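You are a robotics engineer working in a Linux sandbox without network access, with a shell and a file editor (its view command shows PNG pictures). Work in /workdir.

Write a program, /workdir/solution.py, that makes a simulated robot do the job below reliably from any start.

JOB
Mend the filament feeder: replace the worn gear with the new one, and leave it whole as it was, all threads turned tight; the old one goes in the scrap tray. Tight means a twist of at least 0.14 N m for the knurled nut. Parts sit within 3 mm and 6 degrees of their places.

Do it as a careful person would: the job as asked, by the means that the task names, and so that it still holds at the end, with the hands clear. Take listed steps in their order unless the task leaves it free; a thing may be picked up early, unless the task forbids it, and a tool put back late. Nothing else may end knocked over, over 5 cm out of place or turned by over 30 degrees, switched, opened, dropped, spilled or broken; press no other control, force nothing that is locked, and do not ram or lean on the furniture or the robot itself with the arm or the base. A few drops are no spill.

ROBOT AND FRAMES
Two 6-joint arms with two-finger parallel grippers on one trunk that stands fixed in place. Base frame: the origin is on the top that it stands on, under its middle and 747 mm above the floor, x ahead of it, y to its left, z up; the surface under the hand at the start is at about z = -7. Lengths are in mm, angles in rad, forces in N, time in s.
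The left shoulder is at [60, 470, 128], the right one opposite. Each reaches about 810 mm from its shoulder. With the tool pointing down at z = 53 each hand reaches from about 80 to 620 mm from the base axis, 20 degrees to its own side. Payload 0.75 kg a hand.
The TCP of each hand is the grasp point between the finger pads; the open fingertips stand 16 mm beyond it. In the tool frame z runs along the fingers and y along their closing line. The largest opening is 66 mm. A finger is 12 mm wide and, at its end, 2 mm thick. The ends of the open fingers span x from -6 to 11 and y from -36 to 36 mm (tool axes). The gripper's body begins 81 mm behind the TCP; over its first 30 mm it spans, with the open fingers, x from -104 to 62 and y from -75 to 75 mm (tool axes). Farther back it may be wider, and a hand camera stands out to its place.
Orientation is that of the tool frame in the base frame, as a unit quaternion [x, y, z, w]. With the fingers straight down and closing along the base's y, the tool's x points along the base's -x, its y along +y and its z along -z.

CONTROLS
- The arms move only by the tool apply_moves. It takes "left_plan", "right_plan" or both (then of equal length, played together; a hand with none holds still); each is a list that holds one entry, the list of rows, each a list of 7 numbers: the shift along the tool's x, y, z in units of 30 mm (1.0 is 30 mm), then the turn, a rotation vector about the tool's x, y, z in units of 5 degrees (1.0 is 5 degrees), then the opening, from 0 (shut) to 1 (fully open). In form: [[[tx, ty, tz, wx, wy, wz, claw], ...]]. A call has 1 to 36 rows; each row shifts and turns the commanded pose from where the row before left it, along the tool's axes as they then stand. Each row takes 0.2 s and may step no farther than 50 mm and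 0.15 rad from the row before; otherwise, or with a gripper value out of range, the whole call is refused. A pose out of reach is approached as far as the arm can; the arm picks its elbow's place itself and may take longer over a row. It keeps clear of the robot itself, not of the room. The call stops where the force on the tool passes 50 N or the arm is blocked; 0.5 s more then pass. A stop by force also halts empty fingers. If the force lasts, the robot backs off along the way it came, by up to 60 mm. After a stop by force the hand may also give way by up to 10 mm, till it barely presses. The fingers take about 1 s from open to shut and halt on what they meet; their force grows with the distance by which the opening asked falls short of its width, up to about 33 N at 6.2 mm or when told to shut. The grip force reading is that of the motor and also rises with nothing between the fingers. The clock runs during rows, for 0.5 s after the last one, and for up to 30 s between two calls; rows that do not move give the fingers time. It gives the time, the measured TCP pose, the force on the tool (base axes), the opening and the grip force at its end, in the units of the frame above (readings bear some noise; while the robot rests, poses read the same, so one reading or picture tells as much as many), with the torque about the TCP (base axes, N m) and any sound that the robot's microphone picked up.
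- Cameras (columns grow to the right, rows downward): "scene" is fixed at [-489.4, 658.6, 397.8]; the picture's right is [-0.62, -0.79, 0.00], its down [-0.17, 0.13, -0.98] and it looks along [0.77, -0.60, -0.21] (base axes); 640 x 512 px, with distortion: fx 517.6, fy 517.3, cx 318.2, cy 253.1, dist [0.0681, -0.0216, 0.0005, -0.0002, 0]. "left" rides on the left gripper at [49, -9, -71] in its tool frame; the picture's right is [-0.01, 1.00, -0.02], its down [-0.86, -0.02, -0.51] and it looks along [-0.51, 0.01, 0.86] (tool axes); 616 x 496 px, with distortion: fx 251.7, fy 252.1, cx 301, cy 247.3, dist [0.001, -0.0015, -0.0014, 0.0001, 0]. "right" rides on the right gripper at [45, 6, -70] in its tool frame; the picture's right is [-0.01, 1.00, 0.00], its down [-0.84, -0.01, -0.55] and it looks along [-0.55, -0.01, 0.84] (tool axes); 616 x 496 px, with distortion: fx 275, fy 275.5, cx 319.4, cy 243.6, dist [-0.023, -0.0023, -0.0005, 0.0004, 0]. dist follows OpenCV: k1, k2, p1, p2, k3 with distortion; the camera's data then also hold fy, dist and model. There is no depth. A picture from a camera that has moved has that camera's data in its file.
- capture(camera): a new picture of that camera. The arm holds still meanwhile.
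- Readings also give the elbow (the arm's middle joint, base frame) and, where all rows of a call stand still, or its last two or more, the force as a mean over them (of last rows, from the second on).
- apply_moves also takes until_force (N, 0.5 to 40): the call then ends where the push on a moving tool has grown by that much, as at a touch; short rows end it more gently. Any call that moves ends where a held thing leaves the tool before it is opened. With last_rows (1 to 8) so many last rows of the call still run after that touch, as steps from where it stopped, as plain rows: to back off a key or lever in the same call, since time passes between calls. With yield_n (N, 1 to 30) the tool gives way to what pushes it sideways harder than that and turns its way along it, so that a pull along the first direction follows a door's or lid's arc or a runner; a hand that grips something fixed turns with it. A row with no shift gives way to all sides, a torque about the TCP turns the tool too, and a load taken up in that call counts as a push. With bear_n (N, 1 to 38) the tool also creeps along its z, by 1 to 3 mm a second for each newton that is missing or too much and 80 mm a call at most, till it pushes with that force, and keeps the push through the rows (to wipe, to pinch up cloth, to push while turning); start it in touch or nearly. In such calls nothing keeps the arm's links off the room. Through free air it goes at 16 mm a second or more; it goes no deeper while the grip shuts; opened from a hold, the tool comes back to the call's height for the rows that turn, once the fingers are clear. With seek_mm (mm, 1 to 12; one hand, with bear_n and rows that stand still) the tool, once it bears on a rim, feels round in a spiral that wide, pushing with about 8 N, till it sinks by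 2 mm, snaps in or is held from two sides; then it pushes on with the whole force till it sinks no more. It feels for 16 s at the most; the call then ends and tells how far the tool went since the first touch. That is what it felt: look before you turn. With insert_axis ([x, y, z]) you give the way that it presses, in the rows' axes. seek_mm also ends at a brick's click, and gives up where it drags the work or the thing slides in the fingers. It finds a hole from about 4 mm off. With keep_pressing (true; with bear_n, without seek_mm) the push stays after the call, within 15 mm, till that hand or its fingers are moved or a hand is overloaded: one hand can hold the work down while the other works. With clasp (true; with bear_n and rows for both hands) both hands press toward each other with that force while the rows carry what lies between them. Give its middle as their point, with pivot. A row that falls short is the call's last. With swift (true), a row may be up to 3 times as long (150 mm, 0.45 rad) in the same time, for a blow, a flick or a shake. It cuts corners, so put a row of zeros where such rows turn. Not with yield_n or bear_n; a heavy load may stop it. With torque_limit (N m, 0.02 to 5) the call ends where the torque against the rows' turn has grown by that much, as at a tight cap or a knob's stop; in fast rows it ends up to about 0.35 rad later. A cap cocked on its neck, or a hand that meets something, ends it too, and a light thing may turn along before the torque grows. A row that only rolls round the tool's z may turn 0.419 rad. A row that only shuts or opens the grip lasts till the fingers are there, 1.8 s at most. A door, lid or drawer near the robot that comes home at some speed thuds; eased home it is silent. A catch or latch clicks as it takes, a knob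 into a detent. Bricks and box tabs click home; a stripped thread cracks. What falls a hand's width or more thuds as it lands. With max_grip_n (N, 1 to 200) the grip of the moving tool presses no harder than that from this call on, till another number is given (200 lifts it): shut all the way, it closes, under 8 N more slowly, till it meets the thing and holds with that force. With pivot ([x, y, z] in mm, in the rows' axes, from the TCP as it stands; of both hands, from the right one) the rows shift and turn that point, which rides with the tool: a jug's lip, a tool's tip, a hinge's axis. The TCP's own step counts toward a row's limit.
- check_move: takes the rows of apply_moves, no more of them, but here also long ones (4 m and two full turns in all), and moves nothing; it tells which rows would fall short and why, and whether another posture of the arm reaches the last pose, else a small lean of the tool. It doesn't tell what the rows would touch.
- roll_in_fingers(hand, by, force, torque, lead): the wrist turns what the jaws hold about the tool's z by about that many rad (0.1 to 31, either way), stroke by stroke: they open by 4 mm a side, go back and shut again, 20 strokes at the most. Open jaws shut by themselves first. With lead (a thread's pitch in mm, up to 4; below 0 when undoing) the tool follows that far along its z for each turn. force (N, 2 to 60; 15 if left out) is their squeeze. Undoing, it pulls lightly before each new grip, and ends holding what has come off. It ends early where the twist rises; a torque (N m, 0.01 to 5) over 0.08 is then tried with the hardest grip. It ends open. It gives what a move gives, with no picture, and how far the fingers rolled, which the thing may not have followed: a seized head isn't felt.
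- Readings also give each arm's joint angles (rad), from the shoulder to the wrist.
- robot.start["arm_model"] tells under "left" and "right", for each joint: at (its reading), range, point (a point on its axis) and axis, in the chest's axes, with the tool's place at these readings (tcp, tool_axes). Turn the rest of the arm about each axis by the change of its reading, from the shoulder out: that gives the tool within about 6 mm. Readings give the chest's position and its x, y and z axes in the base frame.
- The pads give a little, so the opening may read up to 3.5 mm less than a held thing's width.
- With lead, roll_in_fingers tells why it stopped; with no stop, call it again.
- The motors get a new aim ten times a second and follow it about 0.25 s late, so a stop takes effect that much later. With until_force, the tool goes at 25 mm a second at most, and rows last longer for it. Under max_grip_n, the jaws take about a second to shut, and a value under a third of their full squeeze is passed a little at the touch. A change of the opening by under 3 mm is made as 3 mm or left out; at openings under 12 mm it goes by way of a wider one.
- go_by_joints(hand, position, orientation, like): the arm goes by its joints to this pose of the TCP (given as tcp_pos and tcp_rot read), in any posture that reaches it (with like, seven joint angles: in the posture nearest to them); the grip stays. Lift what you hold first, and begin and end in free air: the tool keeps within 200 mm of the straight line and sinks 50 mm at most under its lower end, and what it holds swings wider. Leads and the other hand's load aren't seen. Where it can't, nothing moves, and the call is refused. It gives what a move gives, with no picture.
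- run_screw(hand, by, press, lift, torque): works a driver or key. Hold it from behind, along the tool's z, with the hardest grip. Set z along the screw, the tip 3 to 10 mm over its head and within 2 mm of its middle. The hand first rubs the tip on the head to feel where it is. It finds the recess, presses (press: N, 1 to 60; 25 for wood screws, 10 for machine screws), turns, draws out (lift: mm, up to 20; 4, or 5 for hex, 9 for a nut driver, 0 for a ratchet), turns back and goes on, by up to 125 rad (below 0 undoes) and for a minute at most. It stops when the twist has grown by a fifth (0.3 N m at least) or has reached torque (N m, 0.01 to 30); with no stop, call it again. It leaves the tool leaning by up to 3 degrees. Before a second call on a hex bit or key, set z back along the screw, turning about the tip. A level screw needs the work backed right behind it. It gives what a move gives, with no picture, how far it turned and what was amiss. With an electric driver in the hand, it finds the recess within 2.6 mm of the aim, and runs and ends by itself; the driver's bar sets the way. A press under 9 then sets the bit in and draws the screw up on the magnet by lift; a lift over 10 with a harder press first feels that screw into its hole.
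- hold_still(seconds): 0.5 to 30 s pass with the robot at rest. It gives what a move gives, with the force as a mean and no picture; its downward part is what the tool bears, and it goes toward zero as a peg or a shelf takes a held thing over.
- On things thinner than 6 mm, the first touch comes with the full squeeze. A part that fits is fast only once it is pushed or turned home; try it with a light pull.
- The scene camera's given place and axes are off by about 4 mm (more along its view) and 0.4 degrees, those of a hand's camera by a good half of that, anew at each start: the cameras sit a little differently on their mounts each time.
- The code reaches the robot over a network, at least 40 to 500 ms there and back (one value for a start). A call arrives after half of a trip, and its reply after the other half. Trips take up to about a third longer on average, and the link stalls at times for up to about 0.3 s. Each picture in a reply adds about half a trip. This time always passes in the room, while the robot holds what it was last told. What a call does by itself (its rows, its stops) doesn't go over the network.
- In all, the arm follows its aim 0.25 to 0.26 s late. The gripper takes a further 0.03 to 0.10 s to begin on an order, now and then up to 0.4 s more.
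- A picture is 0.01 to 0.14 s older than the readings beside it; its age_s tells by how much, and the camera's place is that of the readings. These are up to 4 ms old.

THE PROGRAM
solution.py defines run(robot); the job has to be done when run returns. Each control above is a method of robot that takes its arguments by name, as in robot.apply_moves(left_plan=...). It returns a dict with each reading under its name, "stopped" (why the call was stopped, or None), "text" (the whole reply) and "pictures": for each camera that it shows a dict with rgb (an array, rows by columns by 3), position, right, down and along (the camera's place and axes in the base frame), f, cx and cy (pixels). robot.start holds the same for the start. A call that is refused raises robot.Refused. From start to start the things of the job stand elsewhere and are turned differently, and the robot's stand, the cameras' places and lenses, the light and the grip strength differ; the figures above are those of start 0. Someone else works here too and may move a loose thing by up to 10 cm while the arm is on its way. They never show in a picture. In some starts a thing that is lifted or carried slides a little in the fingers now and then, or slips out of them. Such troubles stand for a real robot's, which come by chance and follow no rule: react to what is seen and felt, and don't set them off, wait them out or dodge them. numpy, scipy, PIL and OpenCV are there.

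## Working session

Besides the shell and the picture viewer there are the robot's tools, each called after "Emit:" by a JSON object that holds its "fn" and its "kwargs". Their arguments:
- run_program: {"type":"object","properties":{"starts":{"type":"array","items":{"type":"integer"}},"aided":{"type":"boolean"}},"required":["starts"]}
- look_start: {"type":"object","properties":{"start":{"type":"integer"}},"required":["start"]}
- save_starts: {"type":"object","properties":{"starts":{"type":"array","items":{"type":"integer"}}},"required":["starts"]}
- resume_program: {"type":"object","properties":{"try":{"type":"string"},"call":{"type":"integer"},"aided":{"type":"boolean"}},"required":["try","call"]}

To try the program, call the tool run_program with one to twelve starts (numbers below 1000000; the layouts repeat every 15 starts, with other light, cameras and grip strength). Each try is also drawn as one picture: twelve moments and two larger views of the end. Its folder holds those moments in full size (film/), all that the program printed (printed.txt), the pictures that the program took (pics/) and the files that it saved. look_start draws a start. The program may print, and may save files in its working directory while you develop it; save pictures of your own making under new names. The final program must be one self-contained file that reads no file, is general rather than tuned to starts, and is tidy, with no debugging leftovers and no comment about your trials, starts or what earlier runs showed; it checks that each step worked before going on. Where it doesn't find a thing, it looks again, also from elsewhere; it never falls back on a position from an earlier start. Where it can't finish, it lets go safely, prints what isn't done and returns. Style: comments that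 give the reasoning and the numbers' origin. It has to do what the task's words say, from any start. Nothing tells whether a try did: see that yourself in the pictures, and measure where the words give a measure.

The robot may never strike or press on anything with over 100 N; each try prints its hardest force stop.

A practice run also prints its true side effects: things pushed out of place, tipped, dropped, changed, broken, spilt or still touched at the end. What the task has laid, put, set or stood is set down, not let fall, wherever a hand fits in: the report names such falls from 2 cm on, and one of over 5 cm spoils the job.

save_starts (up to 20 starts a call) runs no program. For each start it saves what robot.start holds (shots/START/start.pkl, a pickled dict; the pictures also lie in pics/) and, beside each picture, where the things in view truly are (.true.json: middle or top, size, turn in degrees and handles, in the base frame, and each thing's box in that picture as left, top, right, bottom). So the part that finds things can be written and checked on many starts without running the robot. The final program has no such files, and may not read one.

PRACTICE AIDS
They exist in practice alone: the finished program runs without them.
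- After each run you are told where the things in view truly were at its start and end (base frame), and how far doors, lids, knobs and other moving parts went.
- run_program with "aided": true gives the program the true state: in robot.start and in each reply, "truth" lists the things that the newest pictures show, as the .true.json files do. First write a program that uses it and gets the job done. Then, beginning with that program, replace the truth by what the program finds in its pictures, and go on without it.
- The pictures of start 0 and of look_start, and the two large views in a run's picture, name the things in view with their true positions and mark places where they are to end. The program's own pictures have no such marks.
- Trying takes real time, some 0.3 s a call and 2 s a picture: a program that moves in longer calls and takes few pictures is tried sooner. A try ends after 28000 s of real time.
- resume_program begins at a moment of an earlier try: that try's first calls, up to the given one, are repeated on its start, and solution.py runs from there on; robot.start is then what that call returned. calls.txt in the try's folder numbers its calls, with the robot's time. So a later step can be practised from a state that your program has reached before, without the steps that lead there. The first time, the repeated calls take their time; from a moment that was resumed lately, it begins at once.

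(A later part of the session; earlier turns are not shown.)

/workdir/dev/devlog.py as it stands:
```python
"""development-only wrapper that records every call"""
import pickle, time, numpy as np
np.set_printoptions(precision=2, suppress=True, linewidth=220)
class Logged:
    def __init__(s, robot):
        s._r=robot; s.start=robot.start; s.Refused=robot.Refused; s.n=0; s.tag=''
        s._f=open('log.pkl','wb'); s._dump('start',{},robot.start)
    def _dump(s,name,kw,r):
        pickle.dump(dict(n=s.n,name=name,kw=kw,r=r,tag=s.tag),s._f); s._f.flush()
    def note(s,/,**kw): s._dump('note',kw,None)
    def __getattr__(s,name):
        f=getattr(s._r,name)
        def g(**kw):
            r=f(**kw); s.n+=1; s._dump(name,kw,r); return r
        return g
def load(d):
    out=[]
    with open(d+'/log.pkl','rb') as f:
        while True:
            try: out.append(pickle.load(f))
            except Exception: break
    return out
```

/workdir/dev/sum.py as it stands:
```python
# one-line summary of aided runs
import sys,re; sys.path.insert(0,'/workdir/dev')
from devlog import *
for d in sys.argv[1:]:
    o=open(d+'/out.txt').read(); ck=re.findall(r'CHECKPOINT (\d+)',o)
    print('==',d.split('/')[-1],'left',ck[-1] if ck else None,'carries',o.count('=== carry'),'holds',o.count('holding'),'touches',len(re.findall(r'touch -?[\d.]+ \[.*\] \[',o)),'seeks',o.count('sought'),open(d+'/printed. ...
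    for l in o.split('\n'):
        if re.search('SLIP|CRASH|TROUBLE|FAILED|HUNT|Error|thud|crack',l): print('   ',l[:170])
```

Emit:
{"fn": "run_program", "kwargs": {"starts": [111,112,114,115,116,117,118,119,120,125,128,133], "aided": true}}

```text
start 111: the program ran to its end; ended at 1291 s after 710 calls; force stops 0; side effects: none; picture: runs/033_start111/film.png
truly, at the start (base frame, mm): feeder body middle [152.0, 5.0, 36.0], turned -24.0 degrees; idler bearing middle [137.0, 12.0, 47.0], turned -24.0 degrees; new gear middle [211.0, 192.0, 4.0], turned 82.0 degrees; feeder cover middle [152.0, 5.0, 66.0], turned -24.0 degrees; knurled nut middle [120.0, 19.0, 77.0], turned 121.0 degrees; knurled nut middle [185.0, -10.0, 76.0], turned -24.0 degrees; feed knob middle [154.0, 4.0, 79.0], turned -24.0 degrees; worn gear middle [154.0, 4.0, 51.0], turned -24.0 degrees; scrap tray top [271.0, -137.0, -6.0], turned -76.0 degrees; leaflet middle [521.0, 61.0, 123.0], turned -72.0 degrees; parts tray middle [252.0, 219.0, -4.0], turned -80.0 degrees; scrap tray middle [271.0, -137.0, 1.0], turned -76.0 degrees; clicker case middle [214.0, -410.0, 2.0], turned -23.0 degrees
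truly, at the end (base frame, mm): feeder body middle [151.0, -1.0, 36.0], turned -26.0 degrees; idler bearing middle [135.0, 7.0, 47.0], turned -26.0 degrees; new gear middle [153.0, -2.0, 51.0], turned 87.0 degrees; feeder cover middle [151.0, 0.0, 66.0], turned -26.0 degrees; knurled nut middle [119.0, 15.0, 76.0], turned 60.0 degrees; knurled nut middle [183.0, -17.0, 76.0], turned -37.0 degrees; feed knob middle [153.0, -2.0, 79.0], turned -28.0 degrees; worn gear middle [273.0, -136.0, 4.0], turned -121.0 degrees; scrap tray top [271.0, -137.0, -6.0], turned -76.0 degrees; clicker case middle [214.0, -410.0, 2.0], turned -23.0 degrees; toy crab middle [421.0, -507.0, 1.0], turned 41.0 degrees; parts tray middle [252.0, 219.0, -4.0], turned -80.0 degrees; scrap tray middle [271.0, -137.0, 1.0], turned -76.0 degrees

start 112: the program ran to its end; ended at 1325 s after 691 calls; force stops 0; side effects: none; picture: runs/033_start112/film.png
truly, at the start (base frame, mm): feeder body middle [196.0, 55.0, 43.0], turned -171.0 degrees; idler bearing middle [215.0, 58.0, 54.0], turned -171.0 degrees; new gear middle [268.0, -82.0, 9.0], turned -74.0 degrees; feeder cover middle [196.0, 55.0, 74.0], turned -171.0 degrees; knurled nut middle [234.0, 61.0, 85.0], turned -171.0 degrees; knurled nut middle [159.0, 49.0, 85.0], turned 93.0 degrees; feed knob middle [194.0, 55.0, 88.0], turned -171.0 degrees; worn gear middle [194.0, 55.0, 58.0], turned -171.0 degrees; scrap tray top [34.0, 174.0, -2.0], turned 137.0 degrees; parts tray middle [256.0, -156.0, 0.0], turned 125.0 degrees; scrap tray middle [34.0, 174.0, 4.0], turned 137.0 degrees
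truly, at the end (base frame, mm): feeder body middle [195.0, 71.0, 43.0], turned 179.0 degrees; idler bearing middle [214.0, 71.0, 54.0], turned 179.0 degrees; new gear middle [193.0, 71.0, 58.0], turned -137.0 degrees; feeder cover middle [196.0, 72.0, 74.0], turned 179.0 degrees; knurled nut middle [233.0, 70.0, 85.0], turned 68.0 degrees; knurled nut middle [158.0, 72.0, 85.0], turned 26.0 degrees; feed knob middle [193.0, 71.0, 88.0], turned 177.0 degrees; worn gear middle [33.0, 173.0, 8.0], turned 121.0 degrees; scrap tray top [33.0, 175.0, -2.0], turned 137.0 degrees; parts tray middle [256.0, -156.0, 0.0], turned 125.0 degrees

start 114: the program ran to its end; ended at 1411 s after 631 calls; force stops 0; side effects: none; picture: runs/033_start114/film.png
truly, at the start (base frame, mm): feeder body middle [317.0, -67.0, 38.0], turned -50.0 degrees; idler bearing middle [305.0, -53.0, 49.0], turned -50.0 degrees; new gear middle [192.0, 120.0, 4.0], turned -16.0 degrees; feeder cover middle [317.0, -67.0, 69.0], turned -50.0 degrees; knurled nut middle [292.0, -39.0, 80.0], turned 171.0 degrees; knurled nut middle [341.0, -95.0, 79.0], turned 54.0 degrees; feed knob middle [318.0, -69.0, 82.0], turned -50.0 degrees; worn gear middle [318.0, -69.0, 53.0], turned -50.0 degrees; scrap tray top [228.0, -288.0, -6.0], turned -70.0 degrees; parts tray middle [235.0, 132.0, -5.0], turned -94.0 degrees; leaflet middle [545.0, -114.0, 123.0], turned -84.0 degrees; scrap tray middle [228.0, -288.0, 0.0], turned -70.0 degrees; toy crab middle [334.0, -534.0, 2.0], turned -29.0 degrees; clicker case middle [244.0, -558.0, 0.0], turned -46.0 degrees
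truly, at the end (base frame, mm): feeder body middle [316.0, -71.0, 38.0], turned -52.0 degrees; idler bearing middle [305.0, -56.0, 49.0], turned -52.0 degrees; new gear middle [317.0, -72.0, 53.0], turned -23.0 degrees; feeder cover middle [315.0, -70.0, 68.0], turned -52.0 degrees; knurled nut middle [293.0, -41.0, 79.0], turned -140.0 degrees; knurled nut middle [339.0, -100.0, 79.0], turned 56.0 degrees; feed knob middle [317.0, -72.0, 82.0], turned -51.0 degrees; worn gear middle [227.0, -290.0, 4.0], turned -129.0 degrees; scrap tray top [228.0, -288.0, -6.0], turned -70.0 degrees; scrap tray middle [228.0, -288.0, 0.0], turned -70.0 degrees; toy crab middle [334.0, -534.0, 2.0], turned -29.0 degrees; clicker case middle [244.0, -558.0, 0.0], turned -46.0 degrees; parts tray middle [235.0, 132.0, -5.0], turned -94.0 degrees; leaflet middle [545.0, -114.0, 123.0], turned -84.0 degrees

start 115: the program ran to its end; ended at 1135 s after 643 calls; force stops 0; side effects: none; picture: runs/033_start115/film.png
truly, at the start (base frame, mm): feeder body middle [120.0, -50.0, 42.0], turned -81.0 degrees; idler bearing middle [117.0, -32.0, 54.0], turned -81.0 degrees; new gear middle [263.0, 63.0, 8.0], turned 166.0 degrees; feeder cover middle [120.0, -50.0, 74.0], turned -81.0 degrees; knurled nut middle [114.0, -13.0, 84.0], turned 130.0 degrees; knurled nut middle [126.0, -87.0, 84.0], turned -81.0 degrees; feed knob middle [120.0, -52.0, 87.0], turned -81.0 degrees; worn gear middle [120.0, -52.0, 58.0], turned -81.0 degrees; leaflet middle [531.0, 25.0, 127.0], turned -89.0 degrees; parts tray middle [296.0, 121.0, -1.0], turned -78.0 degrees; scrap tray middle [194.0, -273.0, 4.0], turned -124.0 degrees; toy crab middle [391.0, -562.0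, 6.0], turned 48.0 degrees; clicker case middle [204.0, -576.0, 5.0], turned 39.0 degrees
truly, at the end (base frame, mm): feeder body middle [121.0, -49.0, 42.0], turned -84.0 degrees; idler bearing middle [119.0, -30.0, 54.0], turned -84.0 degrees; new gear middle [121.0, -51.0, 58.0], turned 142.0 degrees; feeder cover middle [121.0, -49.0, 73.0], turned -85.0 degrees; knurled nut middle [117.0, -11.0, 84.0], turned 75.0 degrees; knurled nut middle [125.0, -86.0, 84.0], turned -177.0 degrees; feed knob middle [121.0, -51.0, 87.0], turned -83.0 degrees; worn gear middle [195.0, -274.0, 8.0], turned -124.0 degrees; scrap tray top [194.0, -273.0, -2.0], turned -124.0 degrees; scrap tray middle [194.0, -273.0, 4.0], turned -124.0 degrees; toy crab middle [391.0, -562.0, 6.0], turned 48.0 degrees; clicker case middle [204.0, -576.0, 5.0], turned 39.0 degrees; parts tray middle [296.0, 121.0, -1.0], turned -78.0 degrees

start 116: the program ran to its end; ended at 1157 s after 639 calls; force stops 0; side effects: none; picture: runs/033_start116/film.png
truly, at the start (base frame, mm): feeder body middle [125.0, 65.0, 40.0], turned -83.0 degrees; idler bearing middle [123.0, 83.0, 52.0], turned -83.0 degrees; new gear middle [200.0, 232.0, 7.0], turned 151.0 degrees; feeder cover middle [125.0, 65.0, 71.0], turned -83.0 degrees; knurled nut middle [121.0, 102.0, 82.0], turned -83.0 degrees; knurled nut middle [130.0, 28.0, 82.0], turned 119.0 degrees; feed knob middle [126.0, 63.0, 85.0], turned -83.0 degrees; worn gear middle [126.0, 63.0, 56.0], turned -83.0 degrees; scrap tray top [265.0, -130.0, -3.0], turned -75.0 degrees; scrap tray middle [265.0, -130.0, 3.0], turned -75.0 degrees; leaflet middle [555.0, -18.0, 125.0], turned -89.0 degrees; parts tray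 middle [259.0, 266.0, -2.0], turned -95.0 degrees; clicker case middle [190.0, -378.0, 4.0], turned -17.0 degrees
truly, at the end (base frame, mm): feeder body middle [123.0, 74.0, 40.0], turned -84.0 degrees; idler bearing middle [121.0, 92.0, 52.0], turned -84.0 degrees; new gear middle [123.0, 72.0, 56.0], turned 126.0 degrees; feeder cover middle [123.0, 75.0, 71.0], turned -84.0 degrees; knurled nut middle [119.0, 111.0, 82.0], turned 111.0 degrees; knurled nut middle [127.0, 37.0, 82.0], turned -45.0 degrees; feed knob middle [123.0, 72.0, 85.0], turned -84.0 degrees; worn gear middle [265.0, -128.0, 7.0], turned -120.0 degrees; scrap tray top [266.0, -129.0, -3.0], turned -75.0 degrees; clicker case middle [190.0, -378.0, 4.0], turned -17.0 degrees; toy crab middle [457.0, -389.0, 4.0], turned -22.0 degrees; parts tray middle [259.0, 266.0, -2.0], turned -95.0 degrees; scrap tray middle [266.0, -129.0, 3.0], turned -75.0 degrees

start 117: the program ran to its end; ended at 1368 s after 751 calls; force stops 0; side effects: none; picture: runs/033_start117/film.png
truly, at the start (base frame, mm): feeder body middle [321.0, -99.0, 44.0], turned -107.0 degrees; idler bearing middle [326.0, -83.0, 54.0], turned -107.0 degrees; new gear middle [260.0, 85.0, 12.0], turned -135.0 degrees; feeder cover middle [321.0, -99.0, 73.0], turned -107.0 degrees; knurled nut middle [331.0, -66.0, 84.0], turned 114.0 degrees; knurled nut middle [311.0, -133.0, 83.0], turned -111.0 degrees; feed knob middle [320.0, -101.0, 86.0], turned -107.0 degrees; worn gear middle [320.0, -101.0, 58.0], turned -107.0 degrees; scrap tray top [194.0, -228.0, 2.0], turned -85.0 degrees; parts tray middle [283.0, 127.0, 4.0], turned -78.0 degrees; scrap tray middle [194.0, -228.0, 8.0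], turned -85.0 degrees; leaflet middle [581.0, -192.0, 131.0], turned -91.0 degrees; toy crab middle [338.0, -551.0, 10.0], turned 6.0 degrees
truly, at the end (base frame, mm): feeder body middle [312.0, -101.0, 44.0], turned -114.0 degrees; idler bearing middle [319.0, -85.0, 54.0], turned -114.0 degrees; new gear middle [311.0, -103.0, 58.0], turned 0.0 degrees; feeder cover middle [312.0, -101.0, 73.0], turned -114.0 degrees; knurled nut middle [327.0, -69.0, 83.0], turned 120.0 degrees; knurled nut middle [298.0, -133.0, 83.0], turned -70.0 degrees; feed knob middle [312.0, -103.0, 86.0], turned -113.0 degrees; worn gear middle [194.0, -227.0, 12.0], turned -115.0 degrees; scrap tray top [194.0, -228.0, 2.0], turned -85.0 degrees; toy crab middle [338.0, -551.0, 10.0], turned 6.0 degrees; scrap tray middle [194.0, -228.0, 8.0], turned -85.0 degrees; clicker case middle [201.0, -587.0, 9.0], turned 15.0 degrees; parts tray middle [283.0, 127.0, 4.0], turned -78.0 degrees; leaflet middle [581.0, -192.0, 131.0], turned -91.0 degrees

start 118: the program ran to its end; ended at 1388 s after 745 calls; force stops 0; side effects: none; picture: runs/033_start118/film.png
truly, at the start (base frame, mm): feeder body middle [145.0, -88.0, 43.0], turned 73.0 degrees; idler bearing middle [140.0, -105.0, 54.0], turned 73.0 degrees; feeder cover middle [145.0, -88.0, 74.0], turned 73.0 degrees; knurled nut middle [134.0, -124.0, 84.0], turned 73.0 degrees; knurled nut middle [156.0, -53.0, 84.0], turned 73.0 degrees; feed knob middle [146.0, -86.0, 88.0], turned 73.0 degrees; worn gear middle [146.0, -86.0, 58.0], turned 73.0 degrees; scrap tray top [236.0, 91.0, 0.0], turned 17.0 degrees; toy crab middle [297.0, 447.0, 8.0], turned 172.0 degrees; clicker case middle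 [413.0, 305.0, 7.0], turned 151.0 degrees; parts tray middle [-31.0, -190.0, 1.0], turned 53.0 degrees
truly, at the end (base frame, mm): feeder body middle [144.0, -93.0, 43.0], turned 70.0 degrees; idler bearing middle [137.0, -110.0, 54.0], turned 70.0 degrees; new gear middle [145.0, -91.0, 58.0], turned -4.0 degrees; feeder cover middle [143.0, -94.0, 74.0], turned 70.0 degrees; knurled nut middle [131.0, -128.0, 84.0], turned -142.0 degrees; knurled nut middle [156.0, -58.0, 84.0], turned -90.0 degrees; feed knob middle [144.0, -91.0, 88.0], turned 71.0 degrees; worn gear middle [234.0, 90.0, 10.0], turned 49.0 degrees; scrap tray top [236.0, 91.0, 0.0], turned 17.0 degrees; toy crab middle [297.0, 447.0, 8.0], turned 172.0 degrees; clicker case middle [413.0, 305.0, 7.0], turned 151.0 degrees; scrap tray middle [236.0, 91.0, 6.0], turned 17.0 degrees

start 119: the program ran to its end; ended at 1334 s after 657 calls; force stops 0; side effects: none; picture: runs/033_start119/film.png
truly, at the start (base frame, mm): feeder body middle [130.0, 58.0, 44.0], turned 78.0 degrees; idler bearing middle [126.0, 41.0, 55.0], turned 78.0 degrees; new gear middle [157.0, -90.0, 13.0], turned -98.0 degrees; feeder cover middle [130.0, 58.0, 74.0], turned 78.0 degrees; knurled nut middle [122.0, 23.0, 84.0], turned -127.0 degrees; knurled nut middle [137.0, 92.0, 84.0], turned -19.0 degrees; feed knob middle [130.0, 60.0, 87.0], turned 78.0 degrees; worn gear middle [130.0, 60.0, 59.0], turned 78.0 degrees; scrap tray top [197.0, 280.0, 3.0], turned 94.0 degrees; clicker case middle [325.0, 522.0, 10.0], turned -172.0 degrees; scrap tray middle [197.0, 280.0, 9.0], turned 94.0 degrees; toy crab middle [147.0, 600.0, 11.0], turned 122.0 degrees
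truly, at the end (base frame, mm): feeder body middle [128.0, 64.0, 44.0], turned 81.0 degrees; idler bearing middle [126.0, 47.0, 55.0], turned 81.0 degrees; new gear middle [129.0, 66.0, 59.0], turned -106.0 degrees; feeder cover middle [128.0, 64.0, 74.0], turned 81.0 degrees; knurled nut middle [123.0, 29.0, 83.0], turned -174.0 degrees; knurled nut middle [134.0, 99.0, 83.0], turned -108.0 degrees; feed knob middle [129.0, 66.0, 87.0], turned 80.0 degrees; worn gear middle [197.0, 276.0, 12.0], turned 147.0 degrees; scrap tray top [197.0, 280.0, 3.0], turned 94.0 degrees; clicker case middle [325.0, 522.0, 10.0], turned -172.0 degrees; scrap tray middle [197.0, 280.0, 9.0], turned 94.0 degrees; toy crab middle [147.0, 600.0, 11.0], turned 122.0 degrees

start 120: the program ran to its end; ended at 1251 s after 666 calls; force stops 0; side effects: none; picture: runs/033_start120/film.png
truly, at the start (base frame, mm): feeder body middle [145.0, -91.0, 40.0], turned -42.0 degrees; idler bearing middle [131.0, -79.0, 52.0], turned -42.0 degrees; new gear middle [249.0, 65.0, 6.0], turned 90.0 degrees; feeder cover middle [145.0, -91.0, 71.0], turned -42.0 degrees; knurled nut middle [117.0, -66.0, 82.0], turned 49.0 degrees; knurled nut middle [173.0, -117.0, 83.0], turned 80.0 degrees; feed knob middle [146.0, -93.0, 85.0], turned -42.0 degrees; worn gear middle [146.0, -93.0, 56.0], turned -42.0 degrees; scrap tray top [232.0, -267.0, -3.0], turned -109.0 degrees; scrap tray middle [232.0, -267.0, 3.0], turned -109.0 degrees; toy crab middle [264.0, -610.0, 4.0], turned -18.0 degrees; clicker case middle [155.0, -606.0, 3.0], turned 39.0 degrees; leaflet middle [517.0, -178.0, 125.0], turned -84.0 degrees
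truly, at the end (base frame, mm): feeder body middle [148.0, -102.0, 40.0], turned -50.0 degrees; idler bearing middle [137.0, -88.0, 52.0], turned -50.0 degrees; new gear middle [150.0, -103.0, 56.0], turned 129.0 degrees; feeder cover middle [149.0, -102.0, 71.0], turned -50.0 degrees; knurled nut middle [124.0, -74.0, 82.0], turned -51.0 degrees; knurled nut middle [173.0, -131.0, 82.0], turned 25.0 degrees; feed knob middle [150.0, -104.0, 85.0], turned -50.0 degrees; worn gear middle [232.0, -266.0, 7.0], turned -124.0 degrees; scrap tray top [232.0, -267.0, -3.0], turned -109.0 degrees; scrap tray middle [232.0, -267.0, 3.0], turned -109.0 degrees; toy crab middle [264.0, -610.0, 4.0], turned -18.0 degrees; leaflet middle [517.0, -178.0, 125.0], turned -84.0 degrees; clicker case middle [155.0, -606.0, 3.0], turned 39.0 degrees; parts tray middle [286.0, 99.0, -2.0], turned -87.0 degrees

start 125: the program ran to its end; ended at 1376 s after 703 calls; force stops 0; side effects: none; picture: runs/033_start125/film.png
truly, at the start (base frame, mm): feeder body middle [124.0, -91.0, 46.0], turned 64.0 degrees; idler bearing middle [116.0, -107.0, 58.0], turned 64.0 degrees; feeder cover middle [124.0, -91.0, 77.0], turned 64.0 degrees; knurled nut middle [107.0, -124.0, 88.0], turned 173.0 degrees; knurled nut middle [140.0, -57.0, 87.0], turned 64.0 degrees; feed knob middle [125.0, -89.0, 91.0], turned 64.0 degrees; worn gear middle [125.0, -89.0, 61.0], turned 64.0 degrees; scrap tray top [231.0, 27.0, 3.0], turned 49.0 degrees; toy crab middle [326.0, 383.0, 11.0], turned 172.0 degrees; clicker case middle [417.0, 273.0, 9.0], turned 109.0 degrees
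truly, at the end (base frame, mm): feeder body middle [125.0, -98.0, 46.0], turned 63.0 degrees; idler bearing middle [117.0, -114.0, 58.0], turned 63.0 degrees; new gear middle [126.0, -96.0, 61.0], turned 122.0 degrees; feeder cover middle [125.0, -99.0, 77.0], turned 63.0 degrees; knurled nut middle [108.0, -131.0, 87.0], turned 150.0 degrees; knurled nut middle [142.0, -65.0, 87.0], turned -48.0 degrees; feed knob middle [126.0, -96.0, 91.0], turned 63.0 degrees; worn gear middle [227.0, 23.0, 12.0], turned 48.0 degrees; scrap tray top [231.0, 29.0, 3.0], turned 49.0 degrees; toy crab middle [326.0, 383.0, 11.0], turned 172.0 degrees; clicker case middle [417.0, 273.0, 9.0], turned 109.0 degrees

start 128: the program ran to its end; ended at 1200 s after 679 calls; force stops 0; side effects: none; picture: runs/033_start128/film.png
truly, at the start (base frame, mm): feeder body middle [134.0, -70.0, 38.0], turned 10.0 degrees; idler bearing middle [117.0, -73.0, 49.0], turned 10.0 degrees; new gear middle [-3.0, -173.0, 5.0], turned -91.0 degrees; feeder cover middle [134.0, -70.0, 68.0], turned 10.0 degrees; knurled nut middle [98.0, -76.0, 78.0], turned 10.0 degrees; knurled nut middle [170.0, -64.0, 79.0], turned 108.0 degrees; feed knob middle [136.0, -70.0, 81.0], turned 10.0 degrees; worn gear middle [136.0, -70.0, 53.0], turned 10.0 degrees; scrap tray top [252.0, 13.0, -5.0], turned 28.0 degrees; toy crab middle [390.0, 381.0, 3.0], turned 80.0 degrees; clicker case middle [485.0, 311.0, 2.0], turned 128.0 degrees
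truly, at the end (base frame, mm): feeder body middle [131.0, -72.0, 38.0], turned 10.0 degrees; idler bearing middle [113.0, -75.0, 49.0], turned 10.0 degrees; new gear middle [133.0, -72.0, 53.0], turned -35.0 degrees; feeder cover middle [130.0, -72.0, 68.0], turned 10.0 degrees; knurled nut middle [95.0, -79.0, 78.0], turned 135.0 degrees; knurled nut middle [167.0, -66.0, 78.0], turned -83.0 degrees; feed knob middle [133.0, -72.0, 81.0], turned 11.0 degrees; worn gear middle [251.0, 12.0, 4.0], turned -122.0 degrees; scrap tray top [252.0, 13.0, -5.0], turned 28.0 degrees; toy crab middle [390.0, 381.0, 3.0], turned 80.0 degrees; clicker case middle [485.0, 311.0, 2.0], turned 128.0 degrees

start 133: the program ran to its end; ended at 1338 s after 715 calls; force stops 0; side effects: none; picture: runs/033_start133/film.png
truly, at the start (base frame, mm): feeder body middle [145.0, -88.0, 43.0], turned 73.0 degrees; idler bearing middle [140.0, -105.0, 54.0], turned 73.0 degrees; new gear middle [13.0, -190.0, 10.0], turned 46.0 degrees; feeder cover middle [145.0, -88.0, 74.0], turned 73.0 degrees; knurled nut middle [134.0, -124.0, 84.0], turned 73.0 degrees; knurled nut middle [156.0, -53.0, 84.0], turned 73.0 degrees; feed knob middle [146.0, -86.0, 88.0], turned 73.0 degrees; worn gear middle [146.0, -86.0, 58.0], turned 73.0 degrees; scrap tray top [236.0, 91.0, 0.0], turned 17.0 degrees; toy crab middle [297.0, 447.0, 8.0], turned 172.0 degrees; clicker case middle [413.0, 305.0, 7.0], turned 151.0 degrees
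truly, at the end (base frame, mm): feeder body middle [139.0, -93.0, 43.0], turned 67.0 degrees; idler bearing middle [132.0, -110.0, 54.0], turned 67.0 degrees; new gear middle [140.0, -91.0, 58.0], turned -24.0 degrees; feeder cover middle [139.0, -94.0, 74.0], turned 67.0 degrees; knurled nut middle [124.0, -127.0, 84.0], turned -95.0 degrees; knurled nut middle [154.0, -59.0, 84.0], turned -140.0 degrees; feed knob middle [140.0, -92.0, 88.0], turned 67.0 degrees; worn gear middle [234.0, 92.0, 10.0], turned 47.0 degrees; scrap tray top [235.0, 90.0, 0.0], turned 17.0 degrees; toy crab middle [297.0, 447.0, 8.0], turned 172.0 degrees; clicker case middle [413.0, 305.0, 7.0], turned 151.0 degrees; scrap tray middle [235.0, 90.0, 6.0], turned 17.0 degrees
```

```bash
cd /workdir; python dev/sum.py runs/033*; grep -h "tighten" runs/033*/out.txt | tr -s ' ' | cut -c1-150; grep -h -E "MISSED|    ! " runs/033*/out.txt | grep -v "pop\|snap" | cut -c1-140 | sed 's/^[0-9]* *//' | sed 's/[0-9.]\+/N/g' | sort | uniq -c | sort -rn | head; cat runs/033_start111/printed.txt; ls runs/033_start111
```

```text
== 033_start111 left 0 carries 10 holds 1 touches 5 seeks 0 
    37 HUNT new gear [252.28 220.92  -6.99]
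== 033_start112 left 0 carries 10 holds 1 touches 5 seeks 0 
    37 HUNT new gear [ 251.82 -153.78   -5.62]
== 033_start114 left 0 carries 11 holds 1 touches 5 seeks 0 
    37 HUNT new gear [239.71 125.71  -6.52]
== 033_start115 left 0 carries 10 holds 0 touches 5 seeks 0 
    37 HUNT new gear [292.75 119.07  -3.04]
== 033_start116 left 0 carries 10 holds 1 touches 5 seeks 0 
    37 HUNT new gear [255.48 260.65  -1.79]
== 033_start117 left 0 carries 12 holds 1 touches 5 seeks 0 
    37 HUNT new gear [287.22 126.55   2.29]
== 033_start118 left 0 carries 10 holds 1 touches 5 seeks 0 
    37 HUNT new gear [ -29.13 -184.39   -4.08]
== 033_start119 left 0 carries 11 holds 1 touches 5 seeks 0 
    37 HUNT new gear [ 112.93 -130.8    -2.09]
    293 SLIP worn gear [133.3   64.63  80.42]
== 033_start120 left 0 carries 11 holds 2 touches 5 seeks 0 
    37 HUNT new gear [287.96  94.45  -4.92]
== 033_start125 left 0 carries 10 holds 1 touches 5 seeks 0 
    37 HUNT new gear [125.18 -94.27   0.7 ]
== 033_start128 left 0 carries 10 holds 1 touches 5 seeks 0 
    37 HUNT new gear [ -45.4  -176.89   -5.53]
== 033_start133 left 0 carries 10 holds 0 touches 5 seeks 0 
    37 HUNT new gear [ -33.09 -184.07   -3.51]
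537 tighten 0.01 0.28 -2.31 [0.15 0.15 0.21 0.22 0.23 0.2 0.28 0.25 0.3 ]
664 tighten 0.01 0.27 -2.31 [0.08 0.15 0.18 0.19 0.22 0.23 0.26 0.21 0.29 0.29]
526 tighten -0.01 0.27 -1.5 [0.11 0.12 0.15 0.15 0.03 0.04 0.17 0.18 0.21 0.22 0.24 0.24 0.28 0.27]
642 tighten 0.01 0.25 -2.44 [0.15 0.2 0.26 0.26 0.24 0.22 0.22]
485 tighten 0.0 0.3 -2.6 [0.29 0.29 0.31]
587 tighten 0.01 0.27 -2.33 [0.14 0.18 0.2 0.2 0.18 0.24 0.28 0.27]
481 tighten 0.03 0.28 -1.59 [0.09 0.17 0.1 0.16 0.2 0.22 0.25 0.29 0.16 0.09 0.22 0.22 0.3 0.32]
601 tighten -0.01 0.28 -1.62 [0.09 0.09 0.14 0.16 0.11 0.2 0.16 0.22 0.19 0.22 0.21 0.26 0.3 0.21 0.25 0.29 0.32]
497 tighten 0.0 0.27 -2.46 [0.14 0.22 0.2 0.28 0.25 0.28]
597 tighten -0.01 0.26 -2.49 [0.25 0.16 0.26 0.2 0.27 0.33]
579 tighten 0.02 0.28 -2.07 [0.15 0.13 0.09 0.12 0.15 0.15 0.18 0.23 0.25 0.29 0.29]
698 tighten 0.01 0.26 -2.28 [0.1 0.11 0.19 0.17 0.22 0.16 0.23 0.25 0.26 0.27]
564 tighten -0.01 0.26 -2.23 [0.13 0.17 0.12 0.17 0.19 0.2 0.28 0.23 0.28]
702 tighten 0.02 0.27 -2.02 [-0.06 -0.03 0.03 0.08 0.07 0.09 0.07 0.1 0.14 0.16 0.19 0.21 0.18 0.24 0.27 0.27 0.28]
493 tighten 0.01 0.27 -2.19 [0.13 0.15 0.18 0.19 0.2 0.26 0.2 0.25 0.28 0.28]
607 tighten 0.01 0.27 -2.17 [0.13 0.15 0.15 0.17 0.19 0.21 0.23 0.22 0.26 0.27 0.29]
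488 tighten 0.03 0.21 -1.94 [ 0.1 0.15 0.17 0.2 0.15 0.18 0.2 0.11 0.1 0.1 -0.02 -0.04 0. 0.03 0.11 0.2 0.2 0.18 0.24]
624 tighten 0.01 0.28 -2.0 [ 0.14 0.11 0.12 0.21 0.16 0.14 0.06 0.14 -0.05 0.02 0.08 0.14 0.17 0.25 0.28 0.22 0.33]
548 tighten 0.02 0.27 -2.14 [0.07 0.12 0.03 0.04 0.15 0.1 0.2 0.15 0.16 0.22 0.24 0.24 0.26 0.32]
658 tighten 0.02 0.27 -2.35 [0.19 0.14 0.12 0.21 0.22 0.25 0.3 0.26]
507 tighten 0.01 0.27 -2.37 [0.14 0.12 0.2 0.17 0.19 0.19 0.26 0.24 0.32]
639 tighten 0.02 0.26 -2.08 [ 0.15 0.17 0.2 0.23 0.22 0.16 0.17 0.07 0.05 -0.02 0.08 0.2 0.25 0.22 0.29 0.28]
534 tighten 0.03 0.26 -2.2 [0.1 0.1 0.13 0.11 0.19 0.2 0.24 0.22 0.33]
667 tighten 0.04 0.26 -2.04 [ 0.11 0.09 0.07 0.11 0.03 0. -0.08 0.04 0.07 0.16 0.19 0.19 0.28 0.2 0.28 0.3 0.21]
     21 ! right stopped in row N (right hand): the torque grew by the amount asked; the commanded pose is now the measured one {}
     10 ! right stopped in row N (right hand): the torque grew by the amount asked; the commanded pose is now the measured on {}
     10 ! left stopped in row N (left hand): the torque grew by the amount asked; the commanded pose is now the measured one {}
      2 ! right  {'right hand out of reach, approached as far as the arm can': "row N (row N: the arm would meet the robot's body; short by N
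      1 ! right  {'right hand out of reach, approached as far as the arm can': "row N (row N: the arm would meet the robot's body; short by
      1 ! left stopped in row N (left hand): the held thing left the tool; the commanded pose is now the measured one {}
calls.txt
ck101.pkl
ck199.pkl
ck308.pkl
ck337.pkl
ck371.pkl
ck400.pkl
ck425.pkl
ck540.pkl
ck55.pkl
ck667.pkl
ck702.pkl
ck709.pkl
film
film.png
log.pkl
out.txt
pics
printed.txt
solution.py
```

```bash
cd /workdir && cat dev/lib.py; cat dev/inject.py; grep -h "HUNT new gear" runs/0{28,29,32}*/out.txt | awk '$1<60' | tr '\n' ' '; grep -B3 -A3 "approached" runs/033*/out.txt | cut -c1-220
```

```text
import glob as _g, sys, pickle, json, time
for _f in sorted(_g.glob('/workdir/src/*.py')): exec(compile(open(_f).read(),_f,'exec'))
sys.path.insert(0,'/workdir/dev')
from devlog import *
exec(open('/workdir/dev/viz.py').read())
exec(open('/workdir/dev/hooks.py').read())
# dev: drop parts on their way, to exercise the recovery
_rng=[None]; _drops=collections.Counter()
_take0=Repair.take
def _take(self,part,grasp):
    ok=_take0(self,part,grasp); arm=grasp.arm
    if _rng[0] is None: _rng[0]=np.random.default_rng(int(abs(self.bench.feeder[0,3])*1000))
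    if ok and _drops[part.name]<1 and _rng[0].random()<P_DROP:
        _drops[part.name]+=1
        arm.rise(max(self.bench.table+140-arm.tool[2,3],1),stride=12.)
        c=self.bench.feeder[:3,3]; d=arm.tool[:3,3]-c; d[2]=0
        if norm(d)<60: d=next(self.bench.free_spots(part,[arm]))[0][:3,3]-arm.tool[:3,3]; d[2]=0
        else: d=-d
        t=_rng[0].uniform(0.1,0.9); arm.move(shifted(arm.tool,d*t),stride=16.)
        arm.set_claw(arm.opening+10); arm.set_claw(0); LOG('INJECTED DROP',part.name,t); raise Slip
    return ok
Repair.take=_take
_hunt0=Repair.hunt
def _hunt(self,part):
    try: _hunt0(self,part)
    finally:
        a=self.arm_at_work; r=a.robot.capture(camera=a.side)
        LOG('HUNTED',part.name,part.tilt,None if part.pose is None else part.pose[:3,3],[(np.round(t['centre']),t['yaw'],t['tilt']) for t in r['truth'] if part.name.split()[-1] in t['name'] and 'centre' in t])
Repair.hunt=_hunt
P_DROP=0.3
37 HUNT new gear [288.94 103.35  -4.86] 37 HUNT new gear [299.72 123.93  -5.67] 37 HUNT new gear [257.36 264.64  -5.98] 37 HUNT new gear [ -31.49 -183.54   -2.17] 37 HUNT new gear [ 105.29 -134.38    6.88] 37 HUNT new gear [241.13 175.28  -7.36] 37 HUNT new gear [  37.14 -134.17   -7.61] 37 HUNT new gear [250.25 221.94  -4.71] 37 HUNT new gear [299.22 123.94  -3.  ] 37 HUNT new gear [256.01 262.75  -3.58] 37 HUNT new gear [287.36 125.88   1.43] 37 HUNT new gear [ -33.07 -185.55   -3.4 ] 37 HUNT new gear [ 111.08 -132.29    2.41] 37 HUNT new gear [288.36  97.    -5.79] 37 HUNT new gear [ 245.82 -146.91   -7.98] 37 HUNT new gear [240.02 175.11  -8.3 ] 37 HUNT new gear [262.35 261.78  -1.9 ] 37 HUNT new gear [  27.07 -138.5    -6.37] 37 HUNT new gear [ -68.28 -166.46   -0.32] 37 HUNT new gear [ -46.05 -174.76   -8.85] 37 HUNT new gear [288.84 125.35   1.01] 37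 HUNT new gear [ 110.69 -132.8     1.84] 37 HUNT new gear [287.63  95.3   -4.96] 37 HUNT new gear [262.47 262.73  -2.76] 37 HUNT new gear [ -67.9  -167.44    0.88] 37 HUNT new gear [ -42.85 -173.18   -7.57] runs/033_start118/out.txt-41   guess new gear 0.85 [  12.21 -188.32   -6.08]
runs/033_start118/out.txt-55   identify new gear 0 [  12.21 -188.32   -6.08] -0.0 []
runs/033_start118/out.txt-59   guess new gear 0.88 [ -33.07 -156.83   -6.08]
runs/033_start118/out.txt:65     ! right  {'right hand out of reach, approached as far as the arm can': "row 11 (row 11: the arm would meet the robot's body; short by 1.0 mm and 0.105 rad)"}
runs/033_start118/out.txt:66     ! right  {'right hand out of reach, approached as far as the arm can': "row 1 (row 1: the arm would meet the robot's body; short by 1.0 mm and 0.105 rad)"}
runs/033_start118/out.txt:67     ! right  {'right hand out of reach, approached as far as the arm can': "row 1 (row 1: the arm would meet the robot's body; short by 1.0 mm and 0.105 rad)"}
runs/033_start118/out.txt-72   identify new gear 0 [ -31.65 -158.09   -0.95] -0.0 [(65, 0), (25, 90), (20, 90), (19, 90)]
runs/033_start118/out.txt-72 CHECKPOINT 11
runs/033_start118/out.txt-72 === carry knob aside 0
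```

```bash
cd /workdir && ls dev; cat dev/viz.py | head -60; cat src/30_vision.py
```

```text
__pycache__
base0.py
build.sh
cal1.py
cal2.py
cal3.py
cal4.py
cal5.py
cal6.py
cal7.py
cal8.py
cov1.py
cov2.py
devlog.py
ed.py
exp_k.py
exp_s.py
ff.py
fmove.py
fr1.py
fr2.py
fr3.py
fr4.py
h4.py
h5.py
hold1.py
hold2.py
hold3.py
hooks.py
inject.py
k2.py
k3.py
kin0.py
kp.py
last.sh
layouts.py
lead.py
lib.py
m_survey.py
map1.py
meas.py
meas2.py
mkresume.sh
mont.py
old_80_job.py
plan1.py
plan4.py
play1.py
play2.py
s1.py
stats.py
sum.py
t_collect.py
t_hand.py
tight.py
tr.py
v0.py
viz.py
xbase.py
def draw(v,items,crop=None,sc=2,gam=0.7,mask=False,text=None):
    im=(255*(v.rgb/255.)**gam).astype(np.uint8)
    if mask: im[v.hidden]=im[v.hidden]//2+np.array([60,0,0],np.uint8)
    if crop is not None and len(crop)==3:
        u,w=np.clip(v.pixels(np.array(crop[0],float)),[crop[1],crop[2]],v.size-[crop[1],crop[2]]).astype(int); crop=(u-crop[1],w-crop[2],u+crop[1],w+crop[2])
    l,t,r,b=crop or (0,0,im.shape[1],im.shape[0])
    im=cv2.resize(im[t:b,l:r],None,fx=sc,fy=sc,interpolation=cv2.INTER_CUBIC if sc>=1 else cv2.INTER_AREA)
    for (sh,M),col in zip(items,[(0,255,0),(255,0,255),(0,255,255),(255,0,0)]*3):
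        for p in Edges(v,sh,M).pixels:
            q=(p-[l,t]+0.5)*sc-0.5
            cv2.circle(im,(int(round(q[0])),int(round(q[1]))),1 if sc>1.2 else 0,col,-1)
    if text: cv2.putText(im,text,(3,14),0,.5,(0,0,0),3); cv2.putText(im,text,(3,14),0,.5,(0,255,255),1)
    return im
def save(ims,cols,out='/tmp/a.png'):
    h=max(i.shape[0] for i in ims); w=max(i.shape[1] for i in ims)
    W=np.zeros((h*((len(ims)+cols-1)//cols),w*cols,3),np.uint8)
    for i,im in enumerate(ims): W[i//cols*h:i//cols*h+im.shape[0],i%cols*w:i%cols*w+im.shape[1]]=im
    cv2.imwrite(out,W[...,::-1])
class Fake:
    def __init__(s,start): s.start=start
def looks(run):
    L=load(run); out=[]
    for e,n in zip(L,L[1:]):
        if e['name']=='capture' and n['name']=='note' and 'camera' in n['kw']:
            k=n['kw']; v=View(list(e['r']['pictures'].values())[0],k['camera']); v.hidden=v.outline(fingers(round(k['opening']),75),k['tool'])
            v.k=k; v.tag=e['tag']; v.n=e['n']; v.truth=e['r'].get('truth'); out.append(v)
    return out
def sv(n):
    S=pickle.load(open(f'/tmp/sv{n}.pkl','rb')); V=[]
    for d in S['views']: v=View.__new__(View); vars(v).update(d); V.append(v)
    b=Bench(); b.resize(S['s']); b.feeder=S['F']; return b,V,S
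def mapim(b,V,extra=()):
    g=np.stack(np.meshgrid(np.arange(-200,520,2.5),np.arange(-440,440,2.5)),-1); c=np.dstack([g,np.full(g.shape[:2],b.table)]); im=np.zeros((*g.shape[:2],3)); best=np.full(g.shape[:2],1e9)
    for v in V:
        p=v.pixels(c); d=norm(g-v.camera[:2,3],axis=2)/v.camera[2,3]**2; m=v.shows(p)&(d<best); im[m]=v.colours(p)[m]; best[m]=d[m]
    im=(255*(im.clip(0,255)/255)**.8).astype(np.uint8); P=lambda p:np.round((np.array(p)[...,:2]-[-200,-440])/2.5).astype(np.int32)
    if hasattr(b,'room'):
        r=cv2.resize(b.room,None,fx=2,fy=2)
        for t,col in((3,(0,255,0)),(40,(255,255,255))): cv2.drawContours(im,cv2.findContours((r>t).astype(np.uint8),cv2.RETR_LIST,1)[0],-1,col,1)
        for t in(b.scrap_tray,b.parts_tray): cv2.polylines(im,[P(apply(t.frame,level(rectangle(*t.size),0)))],True,(255,0,255),1)
    for p,r in extra: cv2.circle(im,tuple(P(p).tolist()),int(r/2.5),(0,255,255),1)
    return np.ascontiguousarray(im.transpose(1,0,2)[::-1,::-1])
def replay(run,n,log={}):
    """repair state from the last checkpoint before call n (or the first), and the view of capture n"""
    import glob,re
    cks=sorted(int(re.findall(r'ck(\d+)',f)[0]) for f in glob.glob(f'/workdir/runs/{run}/ck*.pkl'))
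    rp,_=restore(None,f'{run}/ck{max([c for c in cks if c<=n] or cks[:1])}.pkl')
    if run not in log: log.clear(); log[run]={e['n']:e for e in load('/workdir/runs/'+run) if e['name']!='note'}
    L=log[run]
    while L[n]['name']!='capture': n-=1
    side=L[n]['kw']['camera']; a=[a for a in rp.arms if a.side==side][0]; m=n
    while side+'_joint angles' not in L[m]['r']: m-=1
    a.take_in(L[m]['r']); v=a.view_of(L[n]['r']['pictures'][side],a.joints,a.opening); v.truth=L[n]['r'].get('truth'); v.n=n
    return rp,a,v
def loud():
    class N: n=''
    _OUT[0]=sys.stdout; _R[0]=N
# ---------------------------------------------------------------------------
# Vision: pictures, and fitting shapes to the edges in them.
# ---------------------------------------------------------------------------

def camera_pose(picture):
    axes = np.transpose([picture["right"], picture["down"], picture["along"]])
    return pose(picture["position"], Rotation.from_matrix(axes).as_matrix())


class View:
    """A picture, the pose of its camera, and a mask of the pixels that the hand hides."""

    def __init__(self, picture, camera):
        self.rgb = picture["rgb"]
        self.image = cv2.GaussianBlur(self.rgb.astype(np.float32), (0, 0), 0.6)
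        self.size = np.array(self.rgb.shape[1::-1])
        self.focal = np.array([picture["f"], picture.get("fy", picture["f"])])
        self.middle = np.array([picture["cx"], picture["cy"]])
        self.distortion = np.array(picture.get("dist", np.zeros(5)), float)
        self.camera = camera
        self.hidden = np.zeros(self.rgb.shape[:2], bool)

    def pixels(self, points):
        seen = apply(inverse(self.camera), points)
        depth = np.maximum(seen[..., 2], 1.0)
        x, y = seen[..., 0] / depth, seen[..., 1] / depth
        k1, k2, p1, p2, k3 = self.distortion
        r = x * x + y * y
        radial = r * (k1 + r * (k2 + r * k3))
        bend = np.stack([x * radial + 2 * p1 * x * y + p2 * (r + 2 * x * x),
                         y * radial + 2 * p2 * x * y + p1 * (r + 2 * y * y)], -1)
        # The polynomial runs wild beyond the picture's corners, which lie at r < 3.
        return (np.stack([x, y], -1) + bend * (r < 3.5)[..., None]) * self.focal + self.middle

    def on_level(self, pixels, z):
        """Where the pixels' rays meet the height z."""
        matrix = np.array([[self.focal[0], 0, self.middle[0]], [0, self.focal[1], self.middle[1]], [0, 0, 1]])
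        flat = cv2.undistortPoints(np.asarray(pixels, float).reshape(-1, 1, 2), matrix, self.distortion)[:, 0]
        rays = np.c_[flat, np.ones(len(flat))] @ self.camera[:3, :3].T
        return self.camera[:3, 3] + rays * (z - self.camera[2, 3]) / np.minimum(rays[:, 2:], -1e-3)

    def shows(self, pixels):
        inside = np.clip(pixels, 3, self.size - 4)
        return (inside == pixels).all(-1) & ~self.hidden[inside[..., 1].astype(int), inside[..., 0].astype(int)]

    def colours(self, pixels):
        grid = np.asarray(pixels, np.float32).reshape(len(pixels), -1, 2)
        found = cv2.remap(self.image, grid[..., 0], grid[..., 1], cv2.INTER_CUBIC, borderMode=cv2.BORDER_REPLICATE)
        return found.reshape(*pixels.shape[:-1], 3)

    def outline(self, shape, frame, grow=3):
        """The pixels that a shape covers."""
        mask = np.zeros(self.hidden.shape, np.uint8)
        for solid in shape.solids:
            corners = np.round(self.pixels(apply(frame, solid.corners))).clip(-9999, 9999)
            cv2.fillConvexPoly(mask, cv2.convexHull(corners.astype(np.int32)), 1)
        return cv2.dilate(mask, np.ones((2 * grow + 1,) * 2, np.uint8)) > 0

    def masked(self, mask):
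        other = copy.copy(self)
        vars(other).pop("edge_maps", None)
        other.hidden = self.hidden | mask
        return other

    def without(self, shape, frame):
        """The same view with this shape's pixels counted as hidden too."""
        return self.masked(self.outline(shape, frame))

    def without_edges(self, shape, frame):
        """Hides only the shape's edges, so that what lies on it can still be found."""
        edges, mask = Edges(self, shape, frame), np.zeros(self.hidden.shape, np.uint8)
        along = 2 * edges.normals[:, ::-1] * [1, -1]
        cv2.polylines(mask, np.stack([edges.pixels - along, edges.pixels + along], 1).round().astype(np.int32), False, 1, 3)
        return self.masked(mask > 0)

    def edge_maps(self):
        """For eight directions, how clearly the colour changes along that direction rather than across it."""
        dx, dy = cv2.Sobel(self.image, -1, 1, 0) / 8, cv2.Sobel(self.image, -1, 0, 1) / 8
        slopes = [norm(dx * float(np.cos(a)) + dy * float(np.sin(a)), axis=2) for a in np.arange(8) * np.pi / 8]
        usable = np.pad(~self.hidden[4:-4, 4:-4], 4)
        return np.array([cv2.GaussianBlur(np.clip((slopes[k] - slopes[k - 4]) / 12, 0, 1) * usable, (0, 0), 1.5)
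                         for k in range(8)])


class Edges:
    """The points of a shape's edges that a view should show, with their normals in the picture."""

    def __init__(self, view, shape, frame, hidden_too=False):
        index = shape.edges_seen_from(apply(inverse(frame), view.camera[:3, 3]))
        index = index[view.shows(view.pixels(apply(frame, shape.points[index]))) | hidden_too]
        self.view, self.points = view, shape.points[index]
        self.pixels = view.pixels(apply(frame, self.points))
        along = (view.pixels(apply(frame, self.points + 0.1 * shape.tangents[index])) - self.pixels) / 0.1 + 1e-9
        self.normals = unit(along[:, ::-1] * [1, -1])
        # Points under 3 px apart look at the same pixels, so they share one vote.
        self.votes = np.minimum(1, norm(along, axis=1) * shape.lengths[index] / 3)

    def offsets(self, frame):
        return ((self.view.pixels(apply(frame, self.points)) - self.pixels) * self.normals).sum(1)

    def steps(self, reach):
        """Place and clearness (0 to 1) of the four strongest colour steps along each normal."""
        if not len(self.pixels):
            return np.zeros((0, 4)), np.zeros((0, 4))
        places = np.arange(-reach - 1, reach + 1.01, 0.5)
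        line = self.pixels[:, None] + places[:, None] * self.normals[:, None]
        profile = sum(self.view.colours(line + side * self.normals[:, None, ::-1] * [1, -1]) for side in (-1, 0, 1)) / 3
        slope = norm(profile[:, 2:] - profile[:, :-2], axis=2)
        before, here, after = slope[:, :-2], slope[:, 1:-1], slope[:, 2:]
        peaks = np.where((here > before) & (here >= after), here, 0)
        places = places[2:-2] + np.clip(0.25 * (before - after) / np.minimum(before - 2 * here + after, -1e-6), -1, 1)
        best = np.argsort(-peaks, 1)[:, :4]
        # The cameras' grain alone gives slopes of up to about 3 grey levels a pixel.
        return np.take_along_axis(places, best, 1), np.clip((np.take_along_axis(peaks, best, 1) - 3) / 15, 0, 1)


NEAR = ((8, 4), (5, 2), (3, 1.2), (3, 0.7))  # stages of a fit: search reach and tolerance, in pixels
FAR = ((20, 10), (14, 6)) + NEAR


def fit(sightings, spread, stages=NEAR):
    """The parameters that lay the shapes' edges on edges in the pictures, and the support found for them.

    sightings(parameters) lists (view, shape, pose); the parameters are expected within spread of zero.
    Support is at most 0.77; a right fit gives 0.5 to 0.7, and chance some 0.2."""
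    spread = np.asarray(spread, float)
    state, basis, support = np.zeros(len(spread)), np.eye(len(spread)), 0.0
    for reach, tolerance in stages:
        edges = [Edges(*sighting) for sighting in sightings(state * spread)]
        votes = np.concatenate([e.votes for e in edges])
        if votes.sum() < 5:
            return state * spread, 0.0
        places, clearness = (np.concatenate(part) for part in zip(*(e.steps(reach) for e in edges)))
        jacobian = np.transpose([np.concatenate([e.offsets(frame) for e, (_, _, frame) in
                                                 zip(edges, sightings((state + 1e-3 * b) * spread))]) / 1e-3 for b in basis])
        step = np.zeros(len(spread))
        for _ in range(6):
            pull = clearness * np.exp(-0.5 * ((places - (jacobian @ step)[:, None]) / tolerance) ** 2) + 1e-12
            trust = votes * pull.sum(1) / (pull.sum(1) + 0.3)
            weighted = jacobian.T * trust / (2 * tolerance) ** 2
            step = np.linalg.solve(weighted @ jacobian + basis, weighted @ ((pull * places).sum(1) / pull.sum(1)) - state)
        state, support = state + step, trust.sum() / votes.sum()
    return state * spread, support


def fit_pose(views, shape, frame, spread, stages=NEAR):
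    """Fit one shape; spread is given as shifts and turns in the shape's own axes."""
    step, support = fit(lambda x: [(view, shape, frame @ nudge(x)) for view in views], spread, stages)
    return frame @ nudge(step), support


def search(view, shape, frame, reach, yaws=(0.0,), allowed=None):
    """Slide the shape over the level, up to reach mm each way and at these turns; gives the best pose and its match.

    allowed(places) may tell which places are worth a try."""
    stride = 2 * norm(apply(frame, shape.corners.mean(0)) - view.camera[:3, 3]) / view.focal[0]  # two pixels
    ticks = np.arange(-np.ceil(reach / stride), np.ceil(reach / stride) + 1) * stride
    shifts = level(np.reshape(np.meshgrid(ticks, ticks), (2, -1)).T, 0)
    if allowed:
        shifts = shifts[allowed(frame[:3, 3] + shifts)]
    best = frame, 0.0
    for yaw in yaws if len(shifts) else ():
        turned = frame @ upright([0, 0, 0], yaw)
        edges = Edges(view, shape, turned, hidden_too=True)
        directions = np.round(np.arctan2(edges.normals[:, 1], edges.normals[:, 0]) * 8 / np.pi).astype(int) % 8
        for batch in np.array_split(shifts, 1 + len(shifts) // 1000):
            pixels = view.pixels(apply(turned, edges.points) + batch[:, None]).clip(0, view.size - 1).round().astype(int)
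            scores = view.edge_maps[directions, pixels[..., 1], pixels[..., 0]] @ edges.votes / (edges.votes.sum() + 1)
            if scores.max() > best[1]:
                best = shifted(turned, batch[scores.argmax()]), scores.max()
    return best
```

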